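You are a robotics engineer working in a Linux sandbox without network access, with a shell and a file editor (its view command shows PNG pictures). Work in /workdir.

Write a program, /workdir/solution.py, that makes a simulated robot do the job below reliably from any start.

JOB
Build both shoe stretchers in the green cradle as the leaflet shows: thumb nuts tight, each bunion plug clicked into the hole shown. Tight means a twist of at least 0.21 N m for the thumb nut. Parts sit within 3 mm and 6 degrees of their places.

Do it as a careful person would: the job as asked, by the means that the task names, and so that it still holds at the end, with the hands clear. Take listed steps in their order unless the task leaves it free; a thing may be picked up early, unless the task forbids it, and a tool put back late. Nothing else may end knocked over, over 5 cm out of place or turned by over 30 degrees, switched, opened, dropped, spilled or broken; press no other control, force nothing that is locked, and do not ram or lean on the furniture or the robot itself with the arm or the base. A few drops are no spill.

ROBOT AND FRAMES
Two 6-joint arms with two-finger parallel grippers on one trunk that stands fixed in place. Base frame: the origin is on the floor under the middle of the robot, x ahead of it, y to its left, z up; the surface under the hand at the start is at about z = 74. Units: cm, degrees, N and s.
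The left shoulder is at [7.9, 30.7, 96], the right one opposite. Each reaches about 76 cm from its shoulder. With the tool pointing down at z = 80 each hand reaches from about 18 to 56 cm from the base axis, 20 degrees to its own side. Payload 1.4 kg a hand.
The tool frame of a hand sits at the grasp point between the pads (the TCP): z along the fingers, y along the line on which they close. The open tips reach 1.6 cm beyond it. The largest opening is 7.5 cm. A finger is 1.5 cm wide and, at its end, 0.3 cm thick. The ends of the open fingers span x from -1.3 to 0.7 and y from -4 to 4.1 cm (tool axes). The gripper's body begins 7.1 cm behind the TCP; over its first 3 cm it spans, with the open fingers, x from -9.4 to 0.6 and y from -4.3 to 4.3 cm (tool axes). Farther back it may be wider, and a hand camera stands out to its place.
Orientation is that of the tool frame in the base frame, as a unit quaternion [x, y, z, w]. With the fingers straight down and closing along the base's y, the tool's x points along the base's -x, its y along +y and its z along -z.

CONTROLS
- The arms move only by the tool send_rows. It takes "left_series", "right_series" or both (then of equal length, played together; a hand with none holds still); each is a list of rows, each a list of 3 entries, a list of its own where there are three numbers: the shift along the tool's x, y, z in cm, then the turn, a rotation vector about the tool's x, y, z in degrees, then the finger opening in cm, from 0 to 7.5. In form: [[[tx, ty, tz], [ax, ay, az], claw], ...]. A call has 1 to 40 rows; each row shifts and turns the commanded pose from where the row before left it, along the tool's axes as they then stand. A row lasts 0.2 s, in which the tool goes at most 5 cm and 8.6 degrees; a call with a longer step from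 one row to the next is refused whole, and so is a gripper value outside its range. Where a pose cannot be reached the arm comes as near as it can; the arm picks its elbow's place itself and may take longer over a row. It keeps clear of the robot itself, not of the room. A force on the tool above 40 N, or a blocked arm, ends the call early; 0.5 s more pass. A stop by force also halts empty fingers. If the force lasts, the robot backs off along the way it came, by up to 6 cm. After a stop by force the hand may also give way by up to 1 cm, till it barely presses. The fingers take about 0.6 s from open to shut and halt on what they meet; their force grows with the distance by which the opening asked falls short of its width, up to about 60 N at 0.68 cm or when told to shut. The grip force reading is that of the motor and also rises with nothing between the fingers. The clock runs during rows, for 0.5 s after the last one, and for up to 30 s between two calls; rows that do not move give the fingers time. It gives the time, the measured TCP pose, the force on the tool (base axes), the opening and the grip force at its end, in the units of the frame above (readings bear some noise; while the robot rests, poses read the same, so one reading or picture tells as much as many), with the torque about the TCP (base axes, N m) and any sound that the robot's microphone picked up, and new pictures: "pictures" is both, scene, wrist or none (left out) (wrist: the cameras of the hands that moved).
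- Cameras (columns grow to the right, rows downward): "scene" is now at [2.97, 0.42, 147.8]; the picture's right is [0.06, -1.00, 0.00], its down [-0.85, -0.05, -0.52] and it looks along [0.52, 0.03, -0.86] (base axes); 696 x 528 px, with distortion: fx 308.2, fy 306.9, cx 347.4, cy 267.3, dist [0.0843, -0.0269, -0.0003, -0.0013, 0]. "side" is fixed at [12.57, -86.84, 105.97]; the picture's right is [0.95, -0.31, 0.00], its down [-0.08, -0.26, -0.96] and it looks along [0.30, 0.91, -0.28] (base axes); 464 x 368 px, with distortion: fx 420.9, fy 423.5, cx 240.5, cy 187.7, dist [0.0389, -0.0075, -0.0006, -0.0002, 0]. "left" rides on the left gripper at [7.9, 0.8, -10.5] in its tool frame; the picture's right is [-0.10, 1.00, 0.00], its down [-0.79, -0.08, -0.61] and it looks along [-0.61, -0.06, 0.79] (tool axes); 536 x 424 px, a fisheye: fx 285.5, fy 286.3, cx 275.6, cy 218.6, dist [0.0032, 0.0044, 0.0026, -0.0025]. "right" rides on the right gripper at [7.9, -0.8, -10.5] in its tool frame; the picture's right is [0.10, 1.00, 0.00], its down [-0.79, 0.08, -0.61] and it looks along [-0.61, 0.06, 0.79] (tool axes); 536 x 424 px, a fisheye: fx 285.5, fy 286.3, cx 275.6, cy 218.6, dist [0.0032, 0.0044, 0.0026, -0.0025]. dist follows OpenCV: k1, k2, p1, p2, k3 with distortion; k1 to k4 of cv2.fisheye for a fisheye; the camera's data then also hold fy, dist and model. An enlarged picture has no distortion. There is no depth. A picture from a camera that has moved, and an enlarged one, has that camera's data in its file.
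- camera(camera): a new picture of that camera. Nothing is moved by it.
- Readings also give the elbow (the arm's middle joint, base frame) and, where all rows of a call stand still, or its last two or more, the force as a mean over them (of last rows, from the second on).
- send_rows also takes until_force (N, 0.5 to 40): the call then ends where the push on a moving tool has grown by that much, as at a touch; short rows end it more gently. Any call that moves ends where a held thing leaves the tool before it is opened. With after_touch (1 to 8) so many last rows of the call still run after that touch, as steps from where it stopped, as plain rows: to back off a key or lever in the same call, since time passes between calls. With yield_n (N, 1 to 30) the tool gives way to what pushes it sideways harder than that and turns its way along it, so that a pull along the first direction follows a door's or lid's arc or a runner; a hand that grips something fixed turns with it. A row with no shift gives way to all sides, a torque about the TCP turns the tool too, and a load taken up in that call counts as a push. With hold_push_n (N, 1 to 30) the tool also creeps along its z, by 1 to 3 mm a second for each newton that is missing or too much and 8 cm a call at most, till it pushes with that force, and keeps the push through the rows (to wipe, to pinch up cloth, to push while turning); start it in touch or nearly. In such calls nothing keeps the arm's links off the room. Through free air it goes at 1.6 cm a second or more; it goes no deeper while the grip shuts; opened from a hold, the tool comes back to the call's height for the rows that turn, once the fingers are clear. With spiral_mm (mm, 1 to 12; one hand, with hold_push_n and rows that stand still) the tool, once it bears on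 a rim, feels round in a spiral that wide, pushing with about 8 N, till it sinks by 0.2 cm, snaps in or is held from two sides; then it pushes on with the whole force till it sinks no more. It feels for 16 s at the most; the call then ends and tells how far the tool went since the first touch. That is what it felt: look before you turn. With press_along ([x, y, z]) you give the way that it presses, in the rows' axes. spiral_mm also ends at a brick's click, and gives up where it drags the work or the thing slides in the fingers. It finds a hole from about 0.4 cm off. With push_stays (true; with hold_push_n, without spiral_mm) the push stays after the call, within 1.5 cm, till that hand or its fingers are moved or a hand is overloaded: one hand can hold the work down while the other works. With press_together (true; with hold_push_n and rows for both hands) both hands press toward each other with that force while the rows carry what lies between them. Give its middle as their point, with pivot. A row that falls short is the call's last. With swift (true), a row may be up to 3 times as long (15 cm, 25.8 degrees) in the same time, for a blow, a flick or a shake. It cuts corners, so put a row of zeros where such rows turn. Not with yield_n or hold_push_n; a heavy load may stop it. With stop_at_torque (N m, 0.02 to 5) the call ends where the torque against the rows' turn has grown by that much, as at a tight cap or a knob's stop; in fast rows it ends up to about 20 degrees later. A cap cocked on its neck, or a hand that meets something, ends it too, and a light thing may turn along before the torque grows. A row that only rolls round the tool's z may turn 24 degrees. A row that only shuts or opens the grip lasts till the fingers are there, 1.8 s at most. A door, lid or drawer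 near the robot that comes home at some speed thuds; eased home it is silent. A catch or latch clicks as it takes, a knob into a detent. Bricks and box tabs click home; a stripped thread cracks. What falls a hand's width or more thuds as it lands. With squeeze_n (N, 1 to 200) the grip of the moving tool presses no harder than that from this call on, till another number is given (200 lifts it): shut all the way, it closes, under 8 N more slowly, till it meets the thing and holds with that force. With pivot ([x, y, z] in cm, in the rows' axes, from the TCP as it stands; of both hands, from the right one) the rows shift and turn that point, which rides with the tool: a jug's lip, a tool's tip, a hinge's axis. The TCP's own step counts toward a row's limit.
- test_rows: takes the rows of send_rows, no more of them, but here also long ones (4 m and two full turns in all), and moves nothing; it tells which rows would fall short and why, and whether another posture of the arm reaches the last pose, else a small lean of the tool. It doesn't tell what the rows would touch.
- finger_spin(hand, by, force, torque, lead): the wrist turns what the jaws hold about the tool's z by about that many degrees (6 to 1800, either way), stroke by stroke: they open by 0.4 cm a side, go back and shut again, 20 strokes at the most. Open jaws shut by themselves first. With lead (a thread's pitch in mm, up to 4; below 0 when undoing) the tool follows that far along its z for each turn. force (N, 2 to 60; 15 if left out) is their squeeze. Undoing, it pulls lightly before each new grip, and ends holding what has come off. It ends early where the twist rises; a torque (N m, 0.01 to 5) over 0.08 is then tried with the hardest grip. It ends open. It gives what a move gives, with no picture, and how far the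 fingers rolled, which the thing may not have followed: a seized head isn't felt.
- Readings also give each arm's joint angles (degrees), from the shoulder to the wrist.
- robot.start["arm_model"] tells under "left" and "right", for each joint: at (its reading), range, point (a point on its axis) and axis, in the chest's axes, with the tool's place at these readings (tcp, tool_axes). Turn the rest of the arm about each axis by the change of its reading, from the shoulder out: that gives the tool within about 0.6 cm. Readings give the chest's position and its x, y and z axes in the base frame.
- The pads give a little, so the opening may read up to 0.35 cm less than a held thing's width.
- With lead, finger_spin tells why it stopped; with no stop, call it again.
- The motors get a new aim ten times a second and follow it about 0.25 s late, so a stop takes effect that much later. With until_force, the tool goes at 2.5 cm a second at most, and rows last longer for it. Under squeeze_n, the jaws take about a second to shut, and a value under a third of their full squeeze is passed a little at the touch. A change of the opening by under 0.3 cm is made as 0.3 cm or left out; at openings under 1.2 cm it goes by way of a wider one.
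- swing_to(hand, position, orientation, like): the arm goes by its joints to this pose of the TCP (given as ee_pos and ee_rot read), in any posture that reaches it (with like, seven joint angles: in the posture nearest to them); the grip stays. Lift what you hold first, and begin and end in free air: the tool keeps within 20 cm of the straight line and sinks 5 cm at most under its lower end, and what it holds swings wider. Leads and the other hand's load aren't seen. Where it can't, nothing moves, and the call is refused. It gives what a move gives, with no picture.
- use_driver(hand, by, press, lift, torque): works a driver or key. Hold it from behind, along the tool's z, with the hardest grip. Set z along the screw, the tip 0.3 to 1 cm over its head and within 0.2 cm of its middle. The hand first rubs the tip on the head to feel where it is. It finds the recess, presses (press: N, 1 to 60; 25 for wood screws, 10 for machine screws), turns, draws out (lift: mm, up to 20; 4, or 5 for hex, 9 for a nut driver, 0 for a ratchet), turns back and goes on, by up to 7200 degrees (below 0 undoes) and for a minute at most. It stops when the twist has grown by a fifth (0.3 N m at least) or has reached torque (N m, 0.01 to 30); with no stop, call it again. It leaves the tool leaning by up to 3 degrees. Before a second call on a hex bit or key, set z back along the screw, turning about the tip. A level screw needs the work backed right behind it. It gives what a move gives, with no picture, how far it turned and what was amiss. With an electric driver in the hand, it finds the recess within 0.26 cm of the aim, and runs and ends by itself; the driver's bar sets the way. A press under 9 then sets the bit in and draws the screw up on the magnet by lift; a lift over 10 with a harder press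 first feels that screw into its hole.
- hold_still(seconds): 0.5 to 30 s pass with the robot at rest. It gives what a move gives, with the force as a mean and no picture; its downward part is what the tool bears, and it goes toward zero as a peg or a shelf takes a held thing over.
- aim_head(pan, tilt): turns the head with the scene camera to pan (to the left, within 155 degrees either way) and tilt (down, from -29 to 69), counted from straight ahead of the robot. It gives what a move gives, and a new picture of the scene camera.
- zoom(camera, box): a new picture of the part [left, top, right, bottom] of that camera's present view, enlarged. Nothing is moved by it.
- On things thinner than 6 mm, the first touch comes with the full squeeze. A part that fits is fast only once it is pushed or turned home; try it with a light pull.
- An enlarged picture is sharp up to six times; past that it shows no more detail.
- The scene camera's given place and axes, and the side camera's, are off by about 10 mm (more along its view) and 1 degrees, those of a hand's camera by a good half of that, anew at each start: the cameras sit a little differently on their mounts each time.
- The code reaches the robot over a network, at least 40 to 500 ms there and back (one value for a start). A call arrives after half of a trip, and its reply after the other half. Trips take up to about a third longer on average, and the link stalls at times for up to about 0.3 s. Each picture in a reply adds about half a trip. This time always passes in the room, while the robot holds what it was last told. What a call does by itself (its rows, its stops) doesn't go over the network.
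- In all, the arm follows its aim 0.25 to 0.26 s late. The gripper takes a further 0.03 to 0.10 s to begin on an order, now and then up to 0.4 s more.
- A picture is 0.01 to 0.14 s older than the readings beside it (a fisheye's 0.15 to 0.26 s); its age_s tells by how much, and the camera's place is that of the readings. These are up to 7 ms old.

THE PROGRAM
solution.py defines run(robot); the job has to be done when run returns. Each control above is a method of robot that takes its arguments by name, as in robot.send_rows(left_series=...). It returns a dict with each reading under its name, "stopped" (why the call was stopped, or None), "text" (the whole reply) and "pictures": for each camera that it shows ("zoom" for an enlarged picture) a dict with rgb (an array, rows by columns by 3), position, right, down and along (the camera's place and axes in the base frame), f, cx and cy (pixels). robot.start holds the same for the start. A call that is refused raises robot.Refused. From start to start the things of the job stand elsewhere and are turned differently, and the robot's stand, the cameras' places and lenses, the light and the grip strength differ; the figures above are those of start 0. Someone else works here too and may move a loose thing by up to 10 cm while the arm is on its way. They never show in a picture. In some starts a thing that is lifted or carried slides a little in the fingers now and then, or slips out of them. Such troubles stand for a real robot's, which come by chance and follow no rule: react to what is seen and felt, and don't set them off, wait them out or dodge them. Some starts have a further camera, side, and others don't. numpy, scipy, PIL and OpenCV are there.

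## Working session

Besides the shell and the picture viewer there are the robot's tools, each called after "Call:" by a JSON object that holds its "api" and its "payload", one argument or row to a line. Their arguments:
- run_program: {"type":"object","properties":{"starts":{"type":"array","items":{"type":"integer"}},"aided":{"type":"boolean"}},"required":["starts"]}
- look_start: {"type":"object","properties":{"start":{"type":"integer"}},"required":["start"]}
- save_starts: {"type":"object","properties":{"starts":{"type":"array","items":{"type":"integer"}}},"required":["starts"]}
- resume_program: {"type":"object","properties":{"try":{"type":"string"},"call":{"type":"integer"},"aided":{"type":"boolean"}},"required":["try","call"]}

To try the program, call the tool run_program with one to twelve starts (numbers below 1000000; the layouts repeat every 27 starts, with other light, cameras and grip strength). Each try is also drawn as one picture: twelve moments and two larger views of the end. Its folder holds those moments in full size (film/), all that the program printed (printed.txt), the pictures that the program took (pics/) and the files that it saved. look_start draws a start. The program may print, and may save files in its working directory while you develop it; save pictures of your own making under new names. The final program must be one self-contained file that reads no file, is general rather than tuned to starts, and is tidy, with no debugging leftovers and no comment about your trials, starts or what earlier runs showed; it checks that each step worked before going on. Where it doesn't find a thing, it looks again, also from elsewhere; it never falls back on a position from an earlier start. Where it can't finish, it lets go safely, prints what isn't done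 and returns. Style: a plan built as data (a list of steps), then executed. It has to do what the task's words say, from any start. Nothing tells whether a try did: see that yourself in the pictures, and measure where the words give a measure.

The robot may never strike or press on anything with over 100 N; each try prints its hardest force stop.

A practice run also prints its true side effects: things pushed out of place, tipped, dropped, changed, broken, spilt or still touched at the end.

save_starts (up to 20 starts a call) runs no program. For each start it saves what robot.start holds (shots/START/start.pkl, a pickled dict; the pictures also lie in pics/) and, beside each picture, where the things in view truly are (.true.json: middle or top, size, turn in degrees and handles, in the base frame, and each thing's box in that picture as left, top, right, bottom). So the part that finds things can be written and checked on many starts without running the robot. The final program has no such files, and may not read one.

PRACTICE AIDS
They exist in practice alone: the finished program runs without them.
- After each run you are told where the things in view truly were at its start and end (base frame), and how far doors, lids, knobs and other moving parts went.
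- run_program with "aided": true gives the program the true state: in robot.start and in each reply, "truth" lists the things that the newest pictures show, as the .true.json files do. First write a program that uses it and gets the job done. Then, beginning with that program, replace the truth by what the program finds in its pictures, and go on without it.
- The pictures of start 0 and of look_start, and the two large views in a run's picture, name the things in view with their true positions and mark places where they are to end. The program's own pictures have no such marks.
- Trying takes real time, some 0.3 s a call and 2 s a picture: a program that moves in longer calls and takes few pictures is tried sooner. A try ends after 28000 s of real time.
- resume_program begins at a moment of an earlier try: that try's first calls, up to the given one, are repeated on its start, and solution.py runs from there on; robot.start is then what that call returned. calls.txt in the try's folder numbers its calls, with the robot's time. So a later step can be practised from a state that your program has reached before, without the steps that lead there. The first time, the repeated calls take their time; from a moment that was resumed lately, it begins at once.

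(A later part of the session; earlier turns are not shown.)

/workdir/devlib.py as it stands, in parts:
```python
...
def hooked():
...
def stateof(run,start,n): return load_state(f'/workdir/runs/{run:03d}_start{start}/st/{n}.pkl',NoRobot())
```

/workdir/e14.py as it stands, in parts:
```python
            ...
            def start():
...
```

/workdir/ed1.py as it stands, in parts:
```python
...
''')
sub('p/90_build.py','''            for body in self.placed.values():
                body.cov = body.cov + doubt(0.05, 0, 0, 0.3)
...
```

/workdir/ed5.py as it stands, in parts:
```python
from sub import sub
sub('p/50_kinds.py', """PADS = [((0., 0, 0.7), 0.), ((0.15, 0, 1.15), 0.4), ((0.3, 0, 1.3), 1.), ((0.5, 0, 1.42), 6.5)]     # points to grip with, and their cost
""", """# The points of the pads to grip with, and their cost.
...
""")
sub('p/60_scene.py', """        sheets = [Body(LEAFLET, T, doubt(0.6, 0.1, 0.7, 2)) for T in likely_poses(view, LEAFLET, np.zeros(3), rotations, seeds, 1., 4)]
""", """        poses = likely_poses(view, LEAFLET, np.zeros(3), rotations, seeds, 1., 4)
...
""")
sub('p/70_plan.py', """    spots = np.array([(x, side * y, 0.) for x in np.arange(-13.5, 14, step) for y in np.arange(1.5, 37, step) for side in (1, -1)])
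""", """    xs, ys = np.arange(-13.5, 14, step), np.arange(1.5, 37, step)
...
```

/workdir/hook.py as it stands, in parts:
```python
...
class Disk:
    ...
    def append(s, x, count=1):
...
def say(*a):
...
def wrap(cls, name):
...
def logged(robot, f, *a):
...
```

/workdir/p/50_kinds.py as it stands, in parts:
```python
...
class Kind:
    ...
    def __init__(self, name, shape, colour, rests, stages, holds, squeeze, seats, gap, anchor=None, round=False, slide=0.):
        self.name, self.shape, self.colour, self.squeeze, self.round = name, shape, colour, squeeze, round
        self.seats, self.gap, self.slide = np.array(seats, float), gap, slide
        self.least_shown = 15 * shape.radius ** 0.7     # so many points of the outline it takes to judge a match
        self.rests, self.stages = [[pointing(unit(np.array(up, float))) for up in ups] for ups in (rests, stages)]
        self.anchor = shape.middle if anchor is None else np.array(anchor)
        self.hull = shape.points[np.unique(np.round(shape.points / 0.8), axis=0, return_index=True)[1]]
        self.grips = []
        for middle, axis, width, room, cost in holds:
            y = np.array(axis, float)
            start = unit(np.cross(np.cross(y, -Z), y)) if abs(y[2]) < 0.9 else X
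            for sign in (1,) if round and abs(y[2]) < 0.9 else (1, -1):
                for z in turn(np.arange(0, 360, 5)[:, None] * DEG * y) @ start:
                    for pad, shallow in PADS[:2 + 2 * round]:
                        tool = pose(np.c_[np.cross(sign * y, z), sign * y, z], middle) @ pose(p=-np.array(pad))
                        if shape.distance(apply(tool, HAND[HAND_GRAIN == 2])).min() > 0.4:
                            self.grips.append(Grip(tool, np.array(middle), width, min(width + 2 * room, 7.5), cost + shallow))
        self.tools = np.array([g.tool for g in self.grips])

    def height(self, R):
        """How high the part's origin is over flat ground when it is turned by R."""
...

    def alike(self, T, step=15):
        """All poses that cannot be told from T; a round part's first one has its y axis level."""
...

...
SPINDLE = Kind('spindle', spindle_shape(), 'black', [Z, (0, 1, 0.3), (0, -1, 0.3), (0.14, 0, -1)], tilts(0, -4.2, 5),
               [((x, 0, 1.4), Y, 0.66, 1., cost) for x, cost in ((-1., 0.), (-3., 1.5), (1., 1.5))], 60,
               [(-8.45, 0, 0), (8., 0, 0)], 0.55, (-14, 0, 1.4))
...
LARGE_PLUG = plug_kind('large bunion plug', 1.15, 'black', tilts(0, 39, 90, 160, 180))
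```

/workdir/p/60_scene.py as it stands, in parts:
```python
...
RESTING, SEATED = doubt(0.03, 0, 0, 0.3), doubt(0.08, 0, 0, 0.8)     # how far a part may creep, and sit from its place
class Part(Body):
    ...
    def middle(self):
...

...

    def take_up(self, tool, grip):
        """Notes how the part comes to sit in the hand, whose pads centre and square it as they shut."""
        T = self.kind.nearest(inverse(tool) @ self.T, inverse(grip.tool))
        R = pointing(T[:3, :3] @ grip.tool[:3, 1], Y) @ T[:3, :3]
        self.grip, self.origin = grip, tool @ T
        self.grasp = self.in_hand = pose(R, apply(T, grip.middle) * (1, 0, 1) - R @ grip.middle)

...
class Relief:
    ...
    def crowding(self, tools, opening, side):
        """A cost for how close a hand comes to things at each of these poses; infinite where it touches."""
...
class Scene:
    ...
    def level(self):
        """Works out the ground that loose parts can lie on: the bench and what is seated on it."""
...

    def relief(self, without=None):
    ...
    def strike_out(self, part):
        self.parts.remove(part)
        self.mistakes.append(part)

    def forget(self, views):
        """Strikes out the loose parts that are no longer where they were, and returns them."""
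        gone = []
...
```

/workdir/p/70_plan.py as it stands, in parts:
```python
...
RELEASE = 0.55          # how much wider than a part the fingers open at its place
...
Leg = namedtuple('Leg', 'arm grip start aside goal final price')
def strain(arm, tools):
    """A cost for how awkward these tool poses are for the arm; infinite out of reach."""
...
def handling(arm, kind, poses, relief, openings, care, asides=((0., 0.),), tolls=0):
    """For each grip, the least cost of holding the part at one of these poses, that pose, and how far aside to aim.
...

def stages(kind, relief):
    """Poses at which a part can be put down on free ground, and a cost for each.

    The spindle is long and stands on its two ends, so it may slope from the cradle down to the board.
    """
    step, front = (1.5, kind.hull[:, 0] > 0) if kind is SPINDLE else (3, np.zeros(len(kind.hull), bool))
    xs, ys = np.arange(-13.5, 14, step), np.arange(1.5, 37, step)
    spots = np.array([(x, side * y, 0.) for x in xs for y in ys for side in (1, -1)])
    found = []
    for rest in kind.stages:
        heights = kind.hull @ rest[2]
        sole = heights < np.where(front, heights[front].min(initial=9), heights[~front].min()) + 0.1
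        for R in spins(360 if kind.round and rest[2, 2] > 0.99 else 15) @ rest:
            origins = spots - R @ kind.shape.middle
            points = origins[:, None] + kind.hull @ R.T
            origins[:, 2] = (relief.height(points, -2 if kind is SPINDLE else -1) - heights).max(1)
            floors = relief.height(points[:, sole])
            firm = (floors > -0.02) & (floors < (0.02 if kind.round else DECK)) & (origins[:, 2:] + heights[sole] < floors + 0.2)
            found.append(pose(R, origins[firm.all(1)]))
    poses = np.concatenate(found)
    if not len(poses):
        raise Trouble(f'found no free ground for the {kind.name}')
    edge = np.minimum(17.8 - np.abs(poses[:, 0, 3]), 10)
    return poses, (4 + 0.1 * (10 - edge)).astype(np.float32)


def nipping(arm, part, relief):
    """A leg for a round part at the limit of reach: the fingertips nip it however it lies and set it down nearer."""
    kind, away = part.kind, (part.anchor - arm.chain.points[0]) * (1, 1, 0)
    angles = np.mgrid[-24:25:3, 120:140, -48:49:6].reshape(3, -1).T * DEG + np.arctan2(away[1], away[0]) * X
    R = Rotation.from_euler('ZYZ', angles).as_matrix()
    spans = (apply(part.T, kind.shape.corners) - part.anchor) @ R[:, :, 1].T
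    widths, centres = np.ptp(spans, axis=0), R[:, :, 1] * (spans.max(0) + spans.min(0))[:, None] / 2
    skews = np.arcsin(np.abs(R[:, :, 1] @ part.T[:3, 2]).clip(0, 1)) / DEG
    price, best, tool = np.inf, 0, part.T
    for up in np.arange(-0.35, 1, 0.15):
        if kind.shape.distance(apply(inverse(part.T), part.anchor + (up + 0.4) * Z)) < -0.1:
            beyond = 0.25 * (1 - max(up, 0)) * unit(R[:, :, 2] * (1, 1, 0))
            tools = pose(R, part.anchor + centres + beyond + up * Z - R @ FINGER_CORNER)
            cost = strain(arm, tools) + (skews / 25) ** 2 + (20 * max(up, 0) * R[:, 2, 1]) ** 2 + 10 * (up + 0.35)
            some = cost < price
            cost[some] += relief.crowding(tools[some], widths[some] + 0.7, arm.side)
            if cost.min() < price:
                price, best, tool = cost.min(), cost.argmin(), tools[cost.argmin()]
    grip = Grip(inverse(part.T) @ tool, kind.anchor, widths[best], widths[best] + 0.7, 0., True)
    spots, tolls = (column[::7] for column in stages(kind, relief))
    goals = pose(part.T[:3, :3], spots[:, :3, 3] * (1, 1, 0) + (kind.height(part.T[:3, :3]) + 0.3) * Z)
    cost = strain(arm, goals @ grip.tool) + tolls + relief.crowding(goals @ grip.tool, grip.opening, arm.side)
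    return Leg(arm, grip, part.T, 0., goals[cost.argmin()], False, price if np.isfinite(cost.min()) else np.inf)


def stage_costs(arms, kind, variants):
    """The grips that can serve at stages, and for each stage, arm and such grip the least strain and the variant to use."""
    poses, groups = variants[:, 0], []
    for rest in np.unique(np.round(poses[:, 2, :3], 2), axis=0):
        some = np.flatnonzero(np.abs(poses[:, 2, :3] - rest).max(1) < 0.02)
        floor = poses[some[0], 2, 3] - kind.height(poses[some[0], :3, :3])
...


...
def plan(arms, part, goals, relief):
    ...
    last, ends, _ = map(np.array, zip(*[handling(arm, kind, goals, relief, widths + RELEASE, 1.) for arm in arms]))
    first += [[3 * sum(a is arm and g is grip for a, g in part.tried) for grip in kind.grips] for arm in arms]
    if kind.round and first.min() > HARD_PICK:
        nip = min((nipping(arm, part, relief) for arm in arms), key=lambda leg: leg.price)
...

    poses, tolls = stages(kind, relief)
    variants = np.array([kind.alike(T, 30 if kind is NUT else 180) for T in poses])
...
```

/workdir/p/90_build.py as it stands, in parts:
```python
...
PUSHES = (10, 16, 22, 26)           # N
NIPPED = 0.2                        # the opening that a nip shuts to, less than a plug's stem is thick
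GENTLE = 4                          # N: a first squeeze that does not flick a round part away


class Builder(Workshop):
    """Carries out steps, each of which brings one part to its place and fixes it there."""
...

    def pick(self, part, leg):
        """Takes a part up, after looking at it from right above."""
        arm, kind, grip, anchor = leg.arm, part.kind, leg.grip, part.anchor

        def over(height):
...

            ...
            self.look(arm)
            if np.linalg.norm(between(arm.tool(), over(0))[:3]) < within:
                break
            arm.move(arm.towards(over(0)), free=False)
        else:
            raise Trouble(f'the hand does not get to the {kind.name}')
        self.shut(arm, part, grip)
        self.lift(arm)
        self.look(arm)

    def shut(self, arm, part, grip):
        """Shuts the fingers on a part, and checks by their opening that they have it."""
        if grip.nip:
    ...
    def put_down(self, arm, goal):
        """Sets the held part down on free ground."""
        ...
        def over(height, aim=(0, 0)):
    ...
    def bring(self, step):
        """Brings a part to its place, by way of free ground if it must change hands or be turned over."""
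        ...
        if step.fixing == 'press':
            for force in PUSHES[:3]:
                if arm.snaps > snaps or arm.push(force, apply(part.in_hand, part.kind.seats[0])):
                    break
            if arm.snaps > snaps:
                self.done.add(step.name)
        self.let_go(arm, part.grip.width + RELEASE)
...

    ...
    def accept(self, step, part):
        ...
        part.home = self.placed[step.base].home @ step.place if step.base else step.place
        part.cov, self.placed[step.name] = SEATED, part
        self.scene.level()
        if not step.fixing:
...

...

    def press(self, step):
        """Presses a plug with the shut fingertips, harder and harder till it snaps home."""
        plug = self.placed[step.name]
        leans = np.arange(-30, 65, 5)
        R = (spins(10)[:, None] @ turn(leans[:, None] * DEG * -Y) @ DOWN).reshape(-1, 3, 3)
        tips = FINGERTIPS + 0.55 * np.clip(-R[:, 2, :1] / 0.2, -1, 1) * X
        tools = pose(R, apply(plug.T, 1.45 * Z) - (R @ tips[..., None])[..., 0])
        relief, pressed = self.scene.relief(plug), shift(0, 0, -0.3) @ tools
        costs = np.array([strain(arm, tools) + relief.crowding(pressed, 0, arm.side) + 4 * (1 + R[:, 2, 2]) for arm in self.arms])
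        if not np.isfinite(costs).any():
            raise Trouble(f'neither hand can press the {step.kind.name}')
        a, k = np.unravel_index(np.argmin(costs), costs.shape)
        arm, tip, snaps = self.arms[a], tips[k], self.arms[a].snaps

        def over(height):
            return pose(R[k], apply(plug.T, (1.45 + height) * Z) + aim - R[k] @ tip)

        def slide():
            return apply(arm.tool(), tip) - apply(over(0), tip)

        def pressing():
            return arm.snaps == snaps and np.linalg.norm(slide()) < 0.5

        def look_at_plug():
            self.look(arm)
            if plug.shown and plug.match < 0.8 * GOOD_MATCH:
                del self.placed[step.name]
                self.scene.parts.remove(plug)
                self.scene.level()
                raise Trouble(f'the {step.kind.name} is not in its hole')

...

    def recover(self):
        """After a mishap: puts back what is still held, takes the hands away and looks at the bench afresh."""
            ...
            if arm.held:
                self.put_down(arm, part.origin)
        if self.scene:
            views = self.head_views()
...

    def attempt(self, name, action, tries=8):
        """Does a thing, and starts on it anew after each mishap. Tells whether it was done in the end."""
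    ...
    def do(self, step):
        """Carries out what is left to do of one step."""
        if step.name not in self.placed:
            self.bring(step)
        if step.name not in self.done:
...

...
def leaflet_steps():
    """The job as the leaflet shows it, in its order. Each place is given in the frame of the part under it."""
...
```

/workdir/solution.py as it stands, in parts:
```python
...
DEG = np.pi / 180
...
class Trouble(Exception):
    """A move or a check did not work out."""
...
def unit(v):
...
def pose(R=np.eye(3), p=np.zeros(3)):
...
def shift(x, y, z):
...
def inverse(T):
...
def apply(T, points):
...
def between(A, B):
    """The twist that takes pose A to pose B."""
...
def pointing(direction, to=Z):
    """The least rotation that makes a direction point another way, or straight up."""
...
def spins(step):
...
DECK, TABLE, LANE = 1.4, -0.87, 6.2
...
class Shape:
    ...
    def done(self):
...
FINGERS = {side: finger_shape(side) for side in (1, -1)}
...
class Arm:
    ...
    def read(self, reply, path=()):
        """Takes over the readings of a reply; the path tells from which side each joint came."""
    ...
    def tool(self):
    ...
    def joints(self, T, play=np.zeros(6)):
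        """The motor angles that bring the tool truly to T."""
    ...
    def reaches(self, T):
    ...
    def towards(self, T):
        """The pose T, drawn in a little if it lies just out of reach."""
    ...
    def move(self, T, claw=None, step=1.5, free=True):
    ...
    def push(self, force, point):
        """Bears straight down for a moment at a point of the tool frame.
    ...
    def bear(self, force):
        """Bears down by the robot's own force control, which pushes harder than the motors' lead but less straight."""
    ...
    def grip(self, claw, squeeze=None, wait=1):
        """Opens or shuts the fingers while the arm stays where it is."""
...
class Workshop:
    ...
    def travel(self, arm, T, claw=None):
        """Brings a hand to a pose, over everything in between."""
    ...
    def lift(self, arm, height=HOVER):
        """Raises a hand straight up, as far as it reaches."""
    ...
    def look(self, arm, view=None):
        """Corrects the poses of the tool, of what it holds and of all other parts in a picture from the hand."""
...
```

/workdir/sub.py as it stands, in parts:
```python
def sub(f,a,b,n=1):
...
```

```bash
cd /workdir; cp -r p p_bak7; cp solution.py solution_050.py; cat > ed6.py <<'EOF'
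from sub import sub
import re
# ---- stages take rotations
sub('p/50_kinds.py', """        self.rests, self.stages = [[pointing(unit(np.array(up, float))) for up in ups] for ups in (rests, stages)]
""", """        self.rests, stages = [[pointing(unit(np.array(up, float))) for up in ups] for ups in (rests, stages)]
        self.stages = np.concatenate([spins(360 if round and rest[2, 2] > 0.99 else 15) @ rest for rest in stages])
""")
s=open('p/70_plan.py').read()
a=s.index('def stages(kind, relief):'); b=s.index('    if not len(poses):')
s=s[:a]+'''def stages(kind, rotations, relief):
    """Poses with these rotations at which a part can be put down on free ground, and a cost for each.

    The spindle is long and stands on its two ends, so it may slope from the cradle down to the board.
    """
    step, front = (1.5, kind.hull[:, 0] > 0) if kind is SPINDLE else (3, np.zeros(len(kind.hull), bool))
    xs, ys = np.arange(-13.5, 14, step), np.arange(1.5, 37, step)
    spots = np.array([(x, side * y, 0.) for x in xs for y in ys for side in (1, -1)])
    found = []
    for R in rotations:
        heights = kind.hull @ R[2]
        sole = heights < np.where(front, heights[front].min(initial=9), heights[~front].min()) + 0.1
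        origins = spots - R @ kind.shape.middle
        points = origins[:, None] + kind.hull @ R.T
        origins[:, 2] = (relief.height(points, -2 if kind is SPINDLE else -1) - heights).max(1)
        floors = relief.height(points[:, sole])
        firm = (floors > -0.02) & (floors < (0.02 if kind.round else DECK)) & (origins[:, 2:] + heights[sole] < floors + 0.2)
        found.append(pose(R, origins[firm.all(1)]))
    poses = np.concatenate(found)
'''+s[b:]
s=s.replace("for column in stages(kind, relief))","for column in stages(kind, kind.stages, relief))").replace("poses, tolls = stages(kind, relief)","poses, tolls = stages(kind, kind.stages, relief)")
s=s.replace('''def nipping(arm, part, relief):''','''def refuge(arm, relief):
    """Where the held part is best put down after a mishap: where it came from, or else on free ground."""
    part, origin = arm.held, arm.held.origin
    if not part.kind.round and arm.reaches(shift(0, 0, 2.5) @ origin @ inverse(part.in_hand)):
        return origin
    attitudes = [origin[:3, :3], arm.tool()[:3, :3] @ part.in_hand[:3, :3]]
    for attitude in attitudes:
        poses, tolls = stages(part.kind, spins(15) @ attitude, relief)
        tools = shift(0, 0, 0.3) @ poses @ inverse(part.in_hand)
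        cost = strain(arm, tools) + tolls + relief.crowding(tools, part.grip.opening, arm.side)
        if np.isfinite(cost.min()):
            return poses[cost.argmin()]
    return origin


def nipping(arm, part, relief):''')
s=s.replace('''def stage_costs(''','''def pressing(arms, plug, relief):
    """A leg to take a plug in its hole by the top of its head, with the fingertips clear of the wood."""
    kind, legs = plug.kind, []
    clearances = (FINGERS[1].corners @ kind.tools[:, 2, :3].T + kind.tools[:, 2, 3]).min(0)
    for arm in arms:
        tolls = ((clearances - 0.4) / 0.08) ** 2 + plug.tolls(arm)
        cost, starts, _ = handling(arm, kind, kind.alike(plug.T), relief, [g.opening for g in kind.grips], 0.5, tolls=tolls)
        g = cost.argmin()
        legs.append(Leg(arm, kind.grips[g], starts[g], 0., starts[g], True, cost[g]))
    leg = min(legs, key=lambda leg: leg.price)
    if np.isinf(leg.price):
        raise Trouble(f'neither hand can press the {kind.name}')
    return leg


def stage_costs(''')
s=s.replace("    first += [[3 * sum(a is arm and g is grip for a, g in part.tried) for grip in kind.grips] for arm in arms]\n","    first += [part.tolls(arm) for arm in arms]\n")
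open('p/70_plan.py','w').write(s)

sub('p/60_scene.py', """    def take_up(self, tool, grip):""", """    def tolls(self, arm):
        \"\"\"For each grip, a cost for how often this arm has tried it in vain.\"\"\"
        return np.array([3 * sum(a is arm and g is grip for a, g in self.tried) for grip in self.kind.grips])

    def take_up(self, tool, grip):""")
sub('p/60_scene.py', """        self.mistakes.append(part)
""", """        self.mistakes.append(part)
        if part.seated:
            self.level()
""")

s=open('p/90_build.py').read()
s=s.replace('''    def pick(self, part, leg):
        """Takes a part up, after looking at it from right above."""
''','''    def approach(self, part, leg):
        """Brings the open fingers around a part, after looking at it from right above."""
''')
s=s.replace('''            if np.linalg.norm(between(arm.tool(), over(0))[:3]) < within:
                break
            arm.move(arm.towards(over(0)), free=False)
        else:
            raise Trouble(f'the hand does not get to the {kind.name}')
        self.shut(arm, part, grip)
        self.lift(arm)
        self.look(arm)
''','''            if np.linalg.norm(between(arm.tool(), over(0))[:3]) < within:
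                return
            arm.move(arm.towards(over(0)), free=False)
        raise Trouble(f'the hand does not get to the {kind.name}')

    def pick(self, part, leg):
        self.approach(part, leg)
        self.shut(leg.arm, part, leg.grip)
        self.lift(leg.arm)
        self.look(leg.arm)
''')
a=s.index('    def press(self, step):'); b=s.index('    def recover(self):')
s=s[:a]+'''    def press(self, step):
        """Takes a plug afresh and bears down, harder and harder, till it snaps home.

        The fingers straddle its head, so they cannot skid off the dome and strike the work.
        """
        plug = self.placed[step.name]
        leg = pressing(self.arms, plug, self.scene.relief(plug))
        arm, snaps = leg.arm, leg.arm.snaps
        self.approach(plug, leg)
        arm.grip(0, GENTLE, 8)
        arm.grip(0, FIRM, 4)
        if abs(arm.width - leg.grip.width) < 0.45:
            self.snap(arm, apply(inverse(arm.tool()), plug.anchor), PUSHES, snaps)
            if arm.snaps == snaps and len(plug.tried) > 1:
                arm.bear(PUSHES[-1])
        if arm.snaps > snaps:
            self.done.add(step.name)
        arm.grip(leg.grip.width + RELEASE, wait=3)
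        self.lift(arm)
        if step.name not in self.done:
            raise Trouble(f'the {step.kind.name} has not snapped in')

    def snap(self, arm, point, forces, snaps):
        """Pushes down with one force after the other, till one more snap than so many has been heard."""
        for force in forces:
            if arm.snaps > snaps or arm.push(force, point):
                return

'''+s[b:]
s=s.replace('''            for force in PUSHES[:3]:
                if arm.snaps > snaps or arm.push(force, apply(part.in_hand, part.kind.seats[0])):
                    break
            if arm.snaps > snaps:
''','''            self.snap(arm, apply(part.in_hand, part.kind.seats[0]), PUSHES[:3], snaps)
            if arm.snaps > snaps:
''')
s=s.replace("        part.cov, self.placed[step.name] = SEATED, part\n","        part.cov, part.tried, self.placed[step.name] = SEATED, [], part\n")
s=s.replace("                self.put_down(arm, part.origin)\n","                self.put_down(arm, refuge(arm, self.scene.relief(part)))\n")
s=s.replace("        if step.name not in self.placed:\n            self.bring(step)","        if self.placed.get(step.name) not in self.scene.parts:\n            self.bring(step)")
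s=s.replace("flick a round part away\n","flick a round part away\nFIRM = 45                           # N: a squeeze that carries the hardest push\n")
open('p/90_build.py','w').write(s)
EOF
PYTHONPATH=. python3 ed6.py; cat > e32.py <<'EOF'
@wrap(Builder, 'approach')
def _(f, self, part, leg):
    g = leg.grip
    if part.seated: say('press', leg.arm.name, f'price {leg.price:.1f} lean', round(np.arccos(np.clip(-(leg.start @ g.tool)[2, 2], -1, 1)) / DEG), 'mid', g.middle, 'pad', apply(inverse(g.tool), g.middle))
    f(self, part, leg)
    if part.seated: say('  at', apply(leg.arm.tool() @ inverse(g.tool), g.middle) - part.T[:3, 3], 'low', round(apply(leg.arm.tool(), FINGERS[1].corners)[:, 2].min() - part.T[2, 3], 2))
@wrap(Builder, 'snap')
def _(f, self, arm, point, forces, snaps):
    say('  width', arm.width)
    if len(forces) == 4: f(self, arm, point, forces, snaps)
FAIL = [1]
@wrap(Builder, 'insert')
def _(f, self, step, arm, planned):
    if step.kind is LARGE_PLUG and FAIL:
        FAIL.pop(); self.travel(arm, shift(0, 0, 3) @ planned @ inverse(arm.held.in_hand)); self.look(arm); raise Trouble('pretended')
    return f(self, step, arm, planned)
def trial(robot):
    steps = leaflet_steps(); b = Builder(robot, steps); b.attempt('survey', b.survey, 3)
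    far = int(robot.start['left_ee_pos'][0] * 100) % 2
    for k in ((1, 4, 5, 11, 13, 15) if far else (0, 2, 3, 10, 12, 14)):
        if not b.attempt(steps[k].name, partial(b.do, steps[k]), 4) and steps[k].name not in b.placed: break
    b.attempt('withdrawal', b.withdraw, 3); print(sorted(b.done))
def run(robot): logged(robot, trial)
EOF
cat > q4.py <<'EOF'
exec(open('devlib.py').read()); hooked()
steps=leaflet_steps()
for s in (20,22,25,4,26):
    n=max(int(f.split('/')[-1][:-4]) for f in glob.glob(f'runs/045_start{s}/st/*.pkl'))
    b=stateof(45,s,n)
    for st in steps[10:]:
        if st.name not in b.placed: continue
        p=b.placed[st.name]; p.tried=[]; t=time.time(); leg=pressing(b.arms,p,b.scene.relief(p)); g=leg.grip; T=leg.start@g.tool
        print(s,st.name[:5],st.name[24:36],leg.arm.name,'price %.1f'%leg.price,'lean',round(np.arccos(-T[2,2])/DEG),g.middle[2],apply(inverse(g.tool),g.middle),'low %.2f'%(apply(T,FINGERS[1].corners)[:,2].min()-p.T[2,3]),'crowd',b.scene.relief(p).crowding(T[None],g.opening,leg.arm.side),'%.1fs'%(time.time()-t))
    arm=leg.arm; arm.held=p; arm.q=arm.joints(shift(0,0,4)@T); p.in_hand=inverse(g.tool); p.grip=g; p.origin=pose(pointing(X),(10,43,0.8))
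    t=time.time(); R=refuge(arm,b.scene.relief(p)); print('   refuge',R[:3,3],R[:3,2],arm.reaches(shift(0,0,2.5)@R@g.tool),'%.1fs'%(time.time()-t))
EOF
timeout 100 python3 q4.py; cat p/[0-9]*.py hook.py e32.py > exp_build.py; python3 -m py_compile exp_build.py; rm -f dev.txt
```

```text
20 small  left beech  left price 3.4 lean 45 0.8 [0.3 0.  1.3] low 0.38 crowd [0.] 0.2s
20 small  left cedar  left price 4.6 lean 45 0.8 [0.3 0.  1.3] low 0.38 crowd [0.] 0.1s
20 small  right beech left price 1.9 lean 30 0.8 [0.3 0.  1.3] low 0.39 crowd [0.] 0.2s
   refuge [-7.5 16.5  0.8] [-0. -0.  1.] True 0.3s
22 small  left beech  left price 4.4 lean 40 0.8 [0.3 0.  1.3] low 0.38 crowd [0.7] 0.1s
22 small  left cedar  left price 3.2 lean 45 0.8 [0.3 0.  1.3] low 0.38 crowd [0.] 0.1s
22 small  right beech left price 1.6 lean 25 0.8 [0.3 0.  1.3] low 0.40 crowd [0.] 0.2s
22 small  right cedar left price 1.9 lean 30 0.8 [0.3 0.  1.3] low 0.39 crowd [0.] 0.2s
22 large  left beech  left price 2.2 lean 30 0.8 [0.3 0.  1.3] low 0.39 crowd [0.] 0.2s
22 large  right cedar left price 3.4 lean 40 0.8 [0.3 0.  1.3] low 0.38 crowd [0.7] 0.2s
22 large  left cedar  left price 1.8 lean 25 0.8 [0.3 0.  1.3] low 0.40 crowd [0.] 0.2s
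   refuge [ -7.5 -16.5   0.8] [-0. -0.  1.] True 0.3s
25 small  left beech  left price 1.9 lean 30 0.8 [0.3 0.  1.3] low 0.39 crowd [0.] 0.2s
25 small  left cedar  left price 2.7 lean 40 0.8 [0.3 0.  1.3] low 0.38 crowd [0.] 0.2s
25 small  right beech left price 1.4 lean 15 0.8 [0.3 0.  1.3] low 0.38 crowd [0.] 0.2s
25 small  right cedar right price 1.9 lean 30 0.8 [0.3 0.  1.3] low 0.39 crowd [0.] 0.2s
25 large  left beech  left price 1.6 lean 25 0.8 [0.3 0.  1.3] low 0.40 crowd [0.] 0.2s
25 large  right cedar right price 3.2 lean 35 0.8 [0.3 0.  1.3] low 0.38 crowd [0.7] 0.2s
25 large  left cedar  left price 1.6 lean 25 0.8 [0.3 0.  1.3] low 0.40 crowd [0.] 0.2s
   refuge [-7.5 16.5  0.8] [-0.  0.  1.] True 0.3s
4 small  left beech  left price 4.7 lean 40 0.8 [0.3 0.  1.3] low 0.38 crowd [0.] 0.1s
4 small  left cedar  left price 3.0 lean 40 0.8 [0.3 0.  1.3] low 0.38 crowd [0.] 0.1s
4 small  right beech left price 1.6 lean 25 0.8 [0.3 0.  1.3] low 0.40 crowd [0.] 0.2s
4 small  right cedar left price 1.9 lean 30 0.8 [0.3 0.  1.3] low 0.39 crowd [0.] 0.2s
4 large  left beech  left price 2.0 lean 30 0.8 [0.3 0.  1.3] low 0.39 crowd [0.] 0.1s
4 large  right cedar left price 4.6 lean 40 0.8 [0.3 0.  1.3] low 0.38 crowd [0.7] 0.1s
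4 large  left cedar  left price 1.6 lean 25 0.8 [0.3 0.  1.3] low 0.40 crowd [0.] 0.2s
   refuge [ -7.5 -16.5   0.8] [ 0. -0.  1.] True 0.3s
26 small  left beech  left price 1.5 lean 20 0.8 [0.3 0.  1.3] low 0.42 crowd [0.] 0.2s
/workdir/q4.py:9: RuntimeWarning: invalid value encountered in arccos
  print(s,st.name[:5],st.name[24:36],leg.arm.name,'price %.1f'%leg.price,'lean',round(np.arccos(-T[2,2])/DEG),g.middle[2],apply(inverse(g.tool),g.middle),'low %.2f'%(apply(T,FINGERS[1].corners)[:,2].min()-p.T[2,3]),'crowd',b.scene.relief(p).crowding(T[None],g.opening,leg.arm.side),'%.1fs'%(time.time()-t))
Traceback (most recent call last):
  File "/workdir/q4.py", line 9, in <module>
    print(s,st.name[:5],st.name[24:36],leg.arm.name,'price %.1f'%leg.price,'lean',round(np.arccos(-T[2,2])/DEG),g.middle[2],apply(inverse(g.tool),g.middle),'low %.2f'%(apply(T,FINGERS[1].corners)[:,2].min()-p.T[2,3]),'crowd',b.scene.relief(p).crowding(T[None],g.opening,leg.arm.side),'%.1fs'%(time.time()-t))
                                                                                  ~~~~~^^^^^^^^^^^^^^^^^^^^^^^^
ValueError: cannot convert float NaN to integer
```

```bash
cd /workdir; echo "exec(compile(open('/workdir/exp_build.py').read(), 'exp_build.py', 'exec'))" > solution.py; cat solution.py
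```

```text
exec(compile(open('/workdir/exp_build.py').read(), 'exp_build.py', 'exec'))
```

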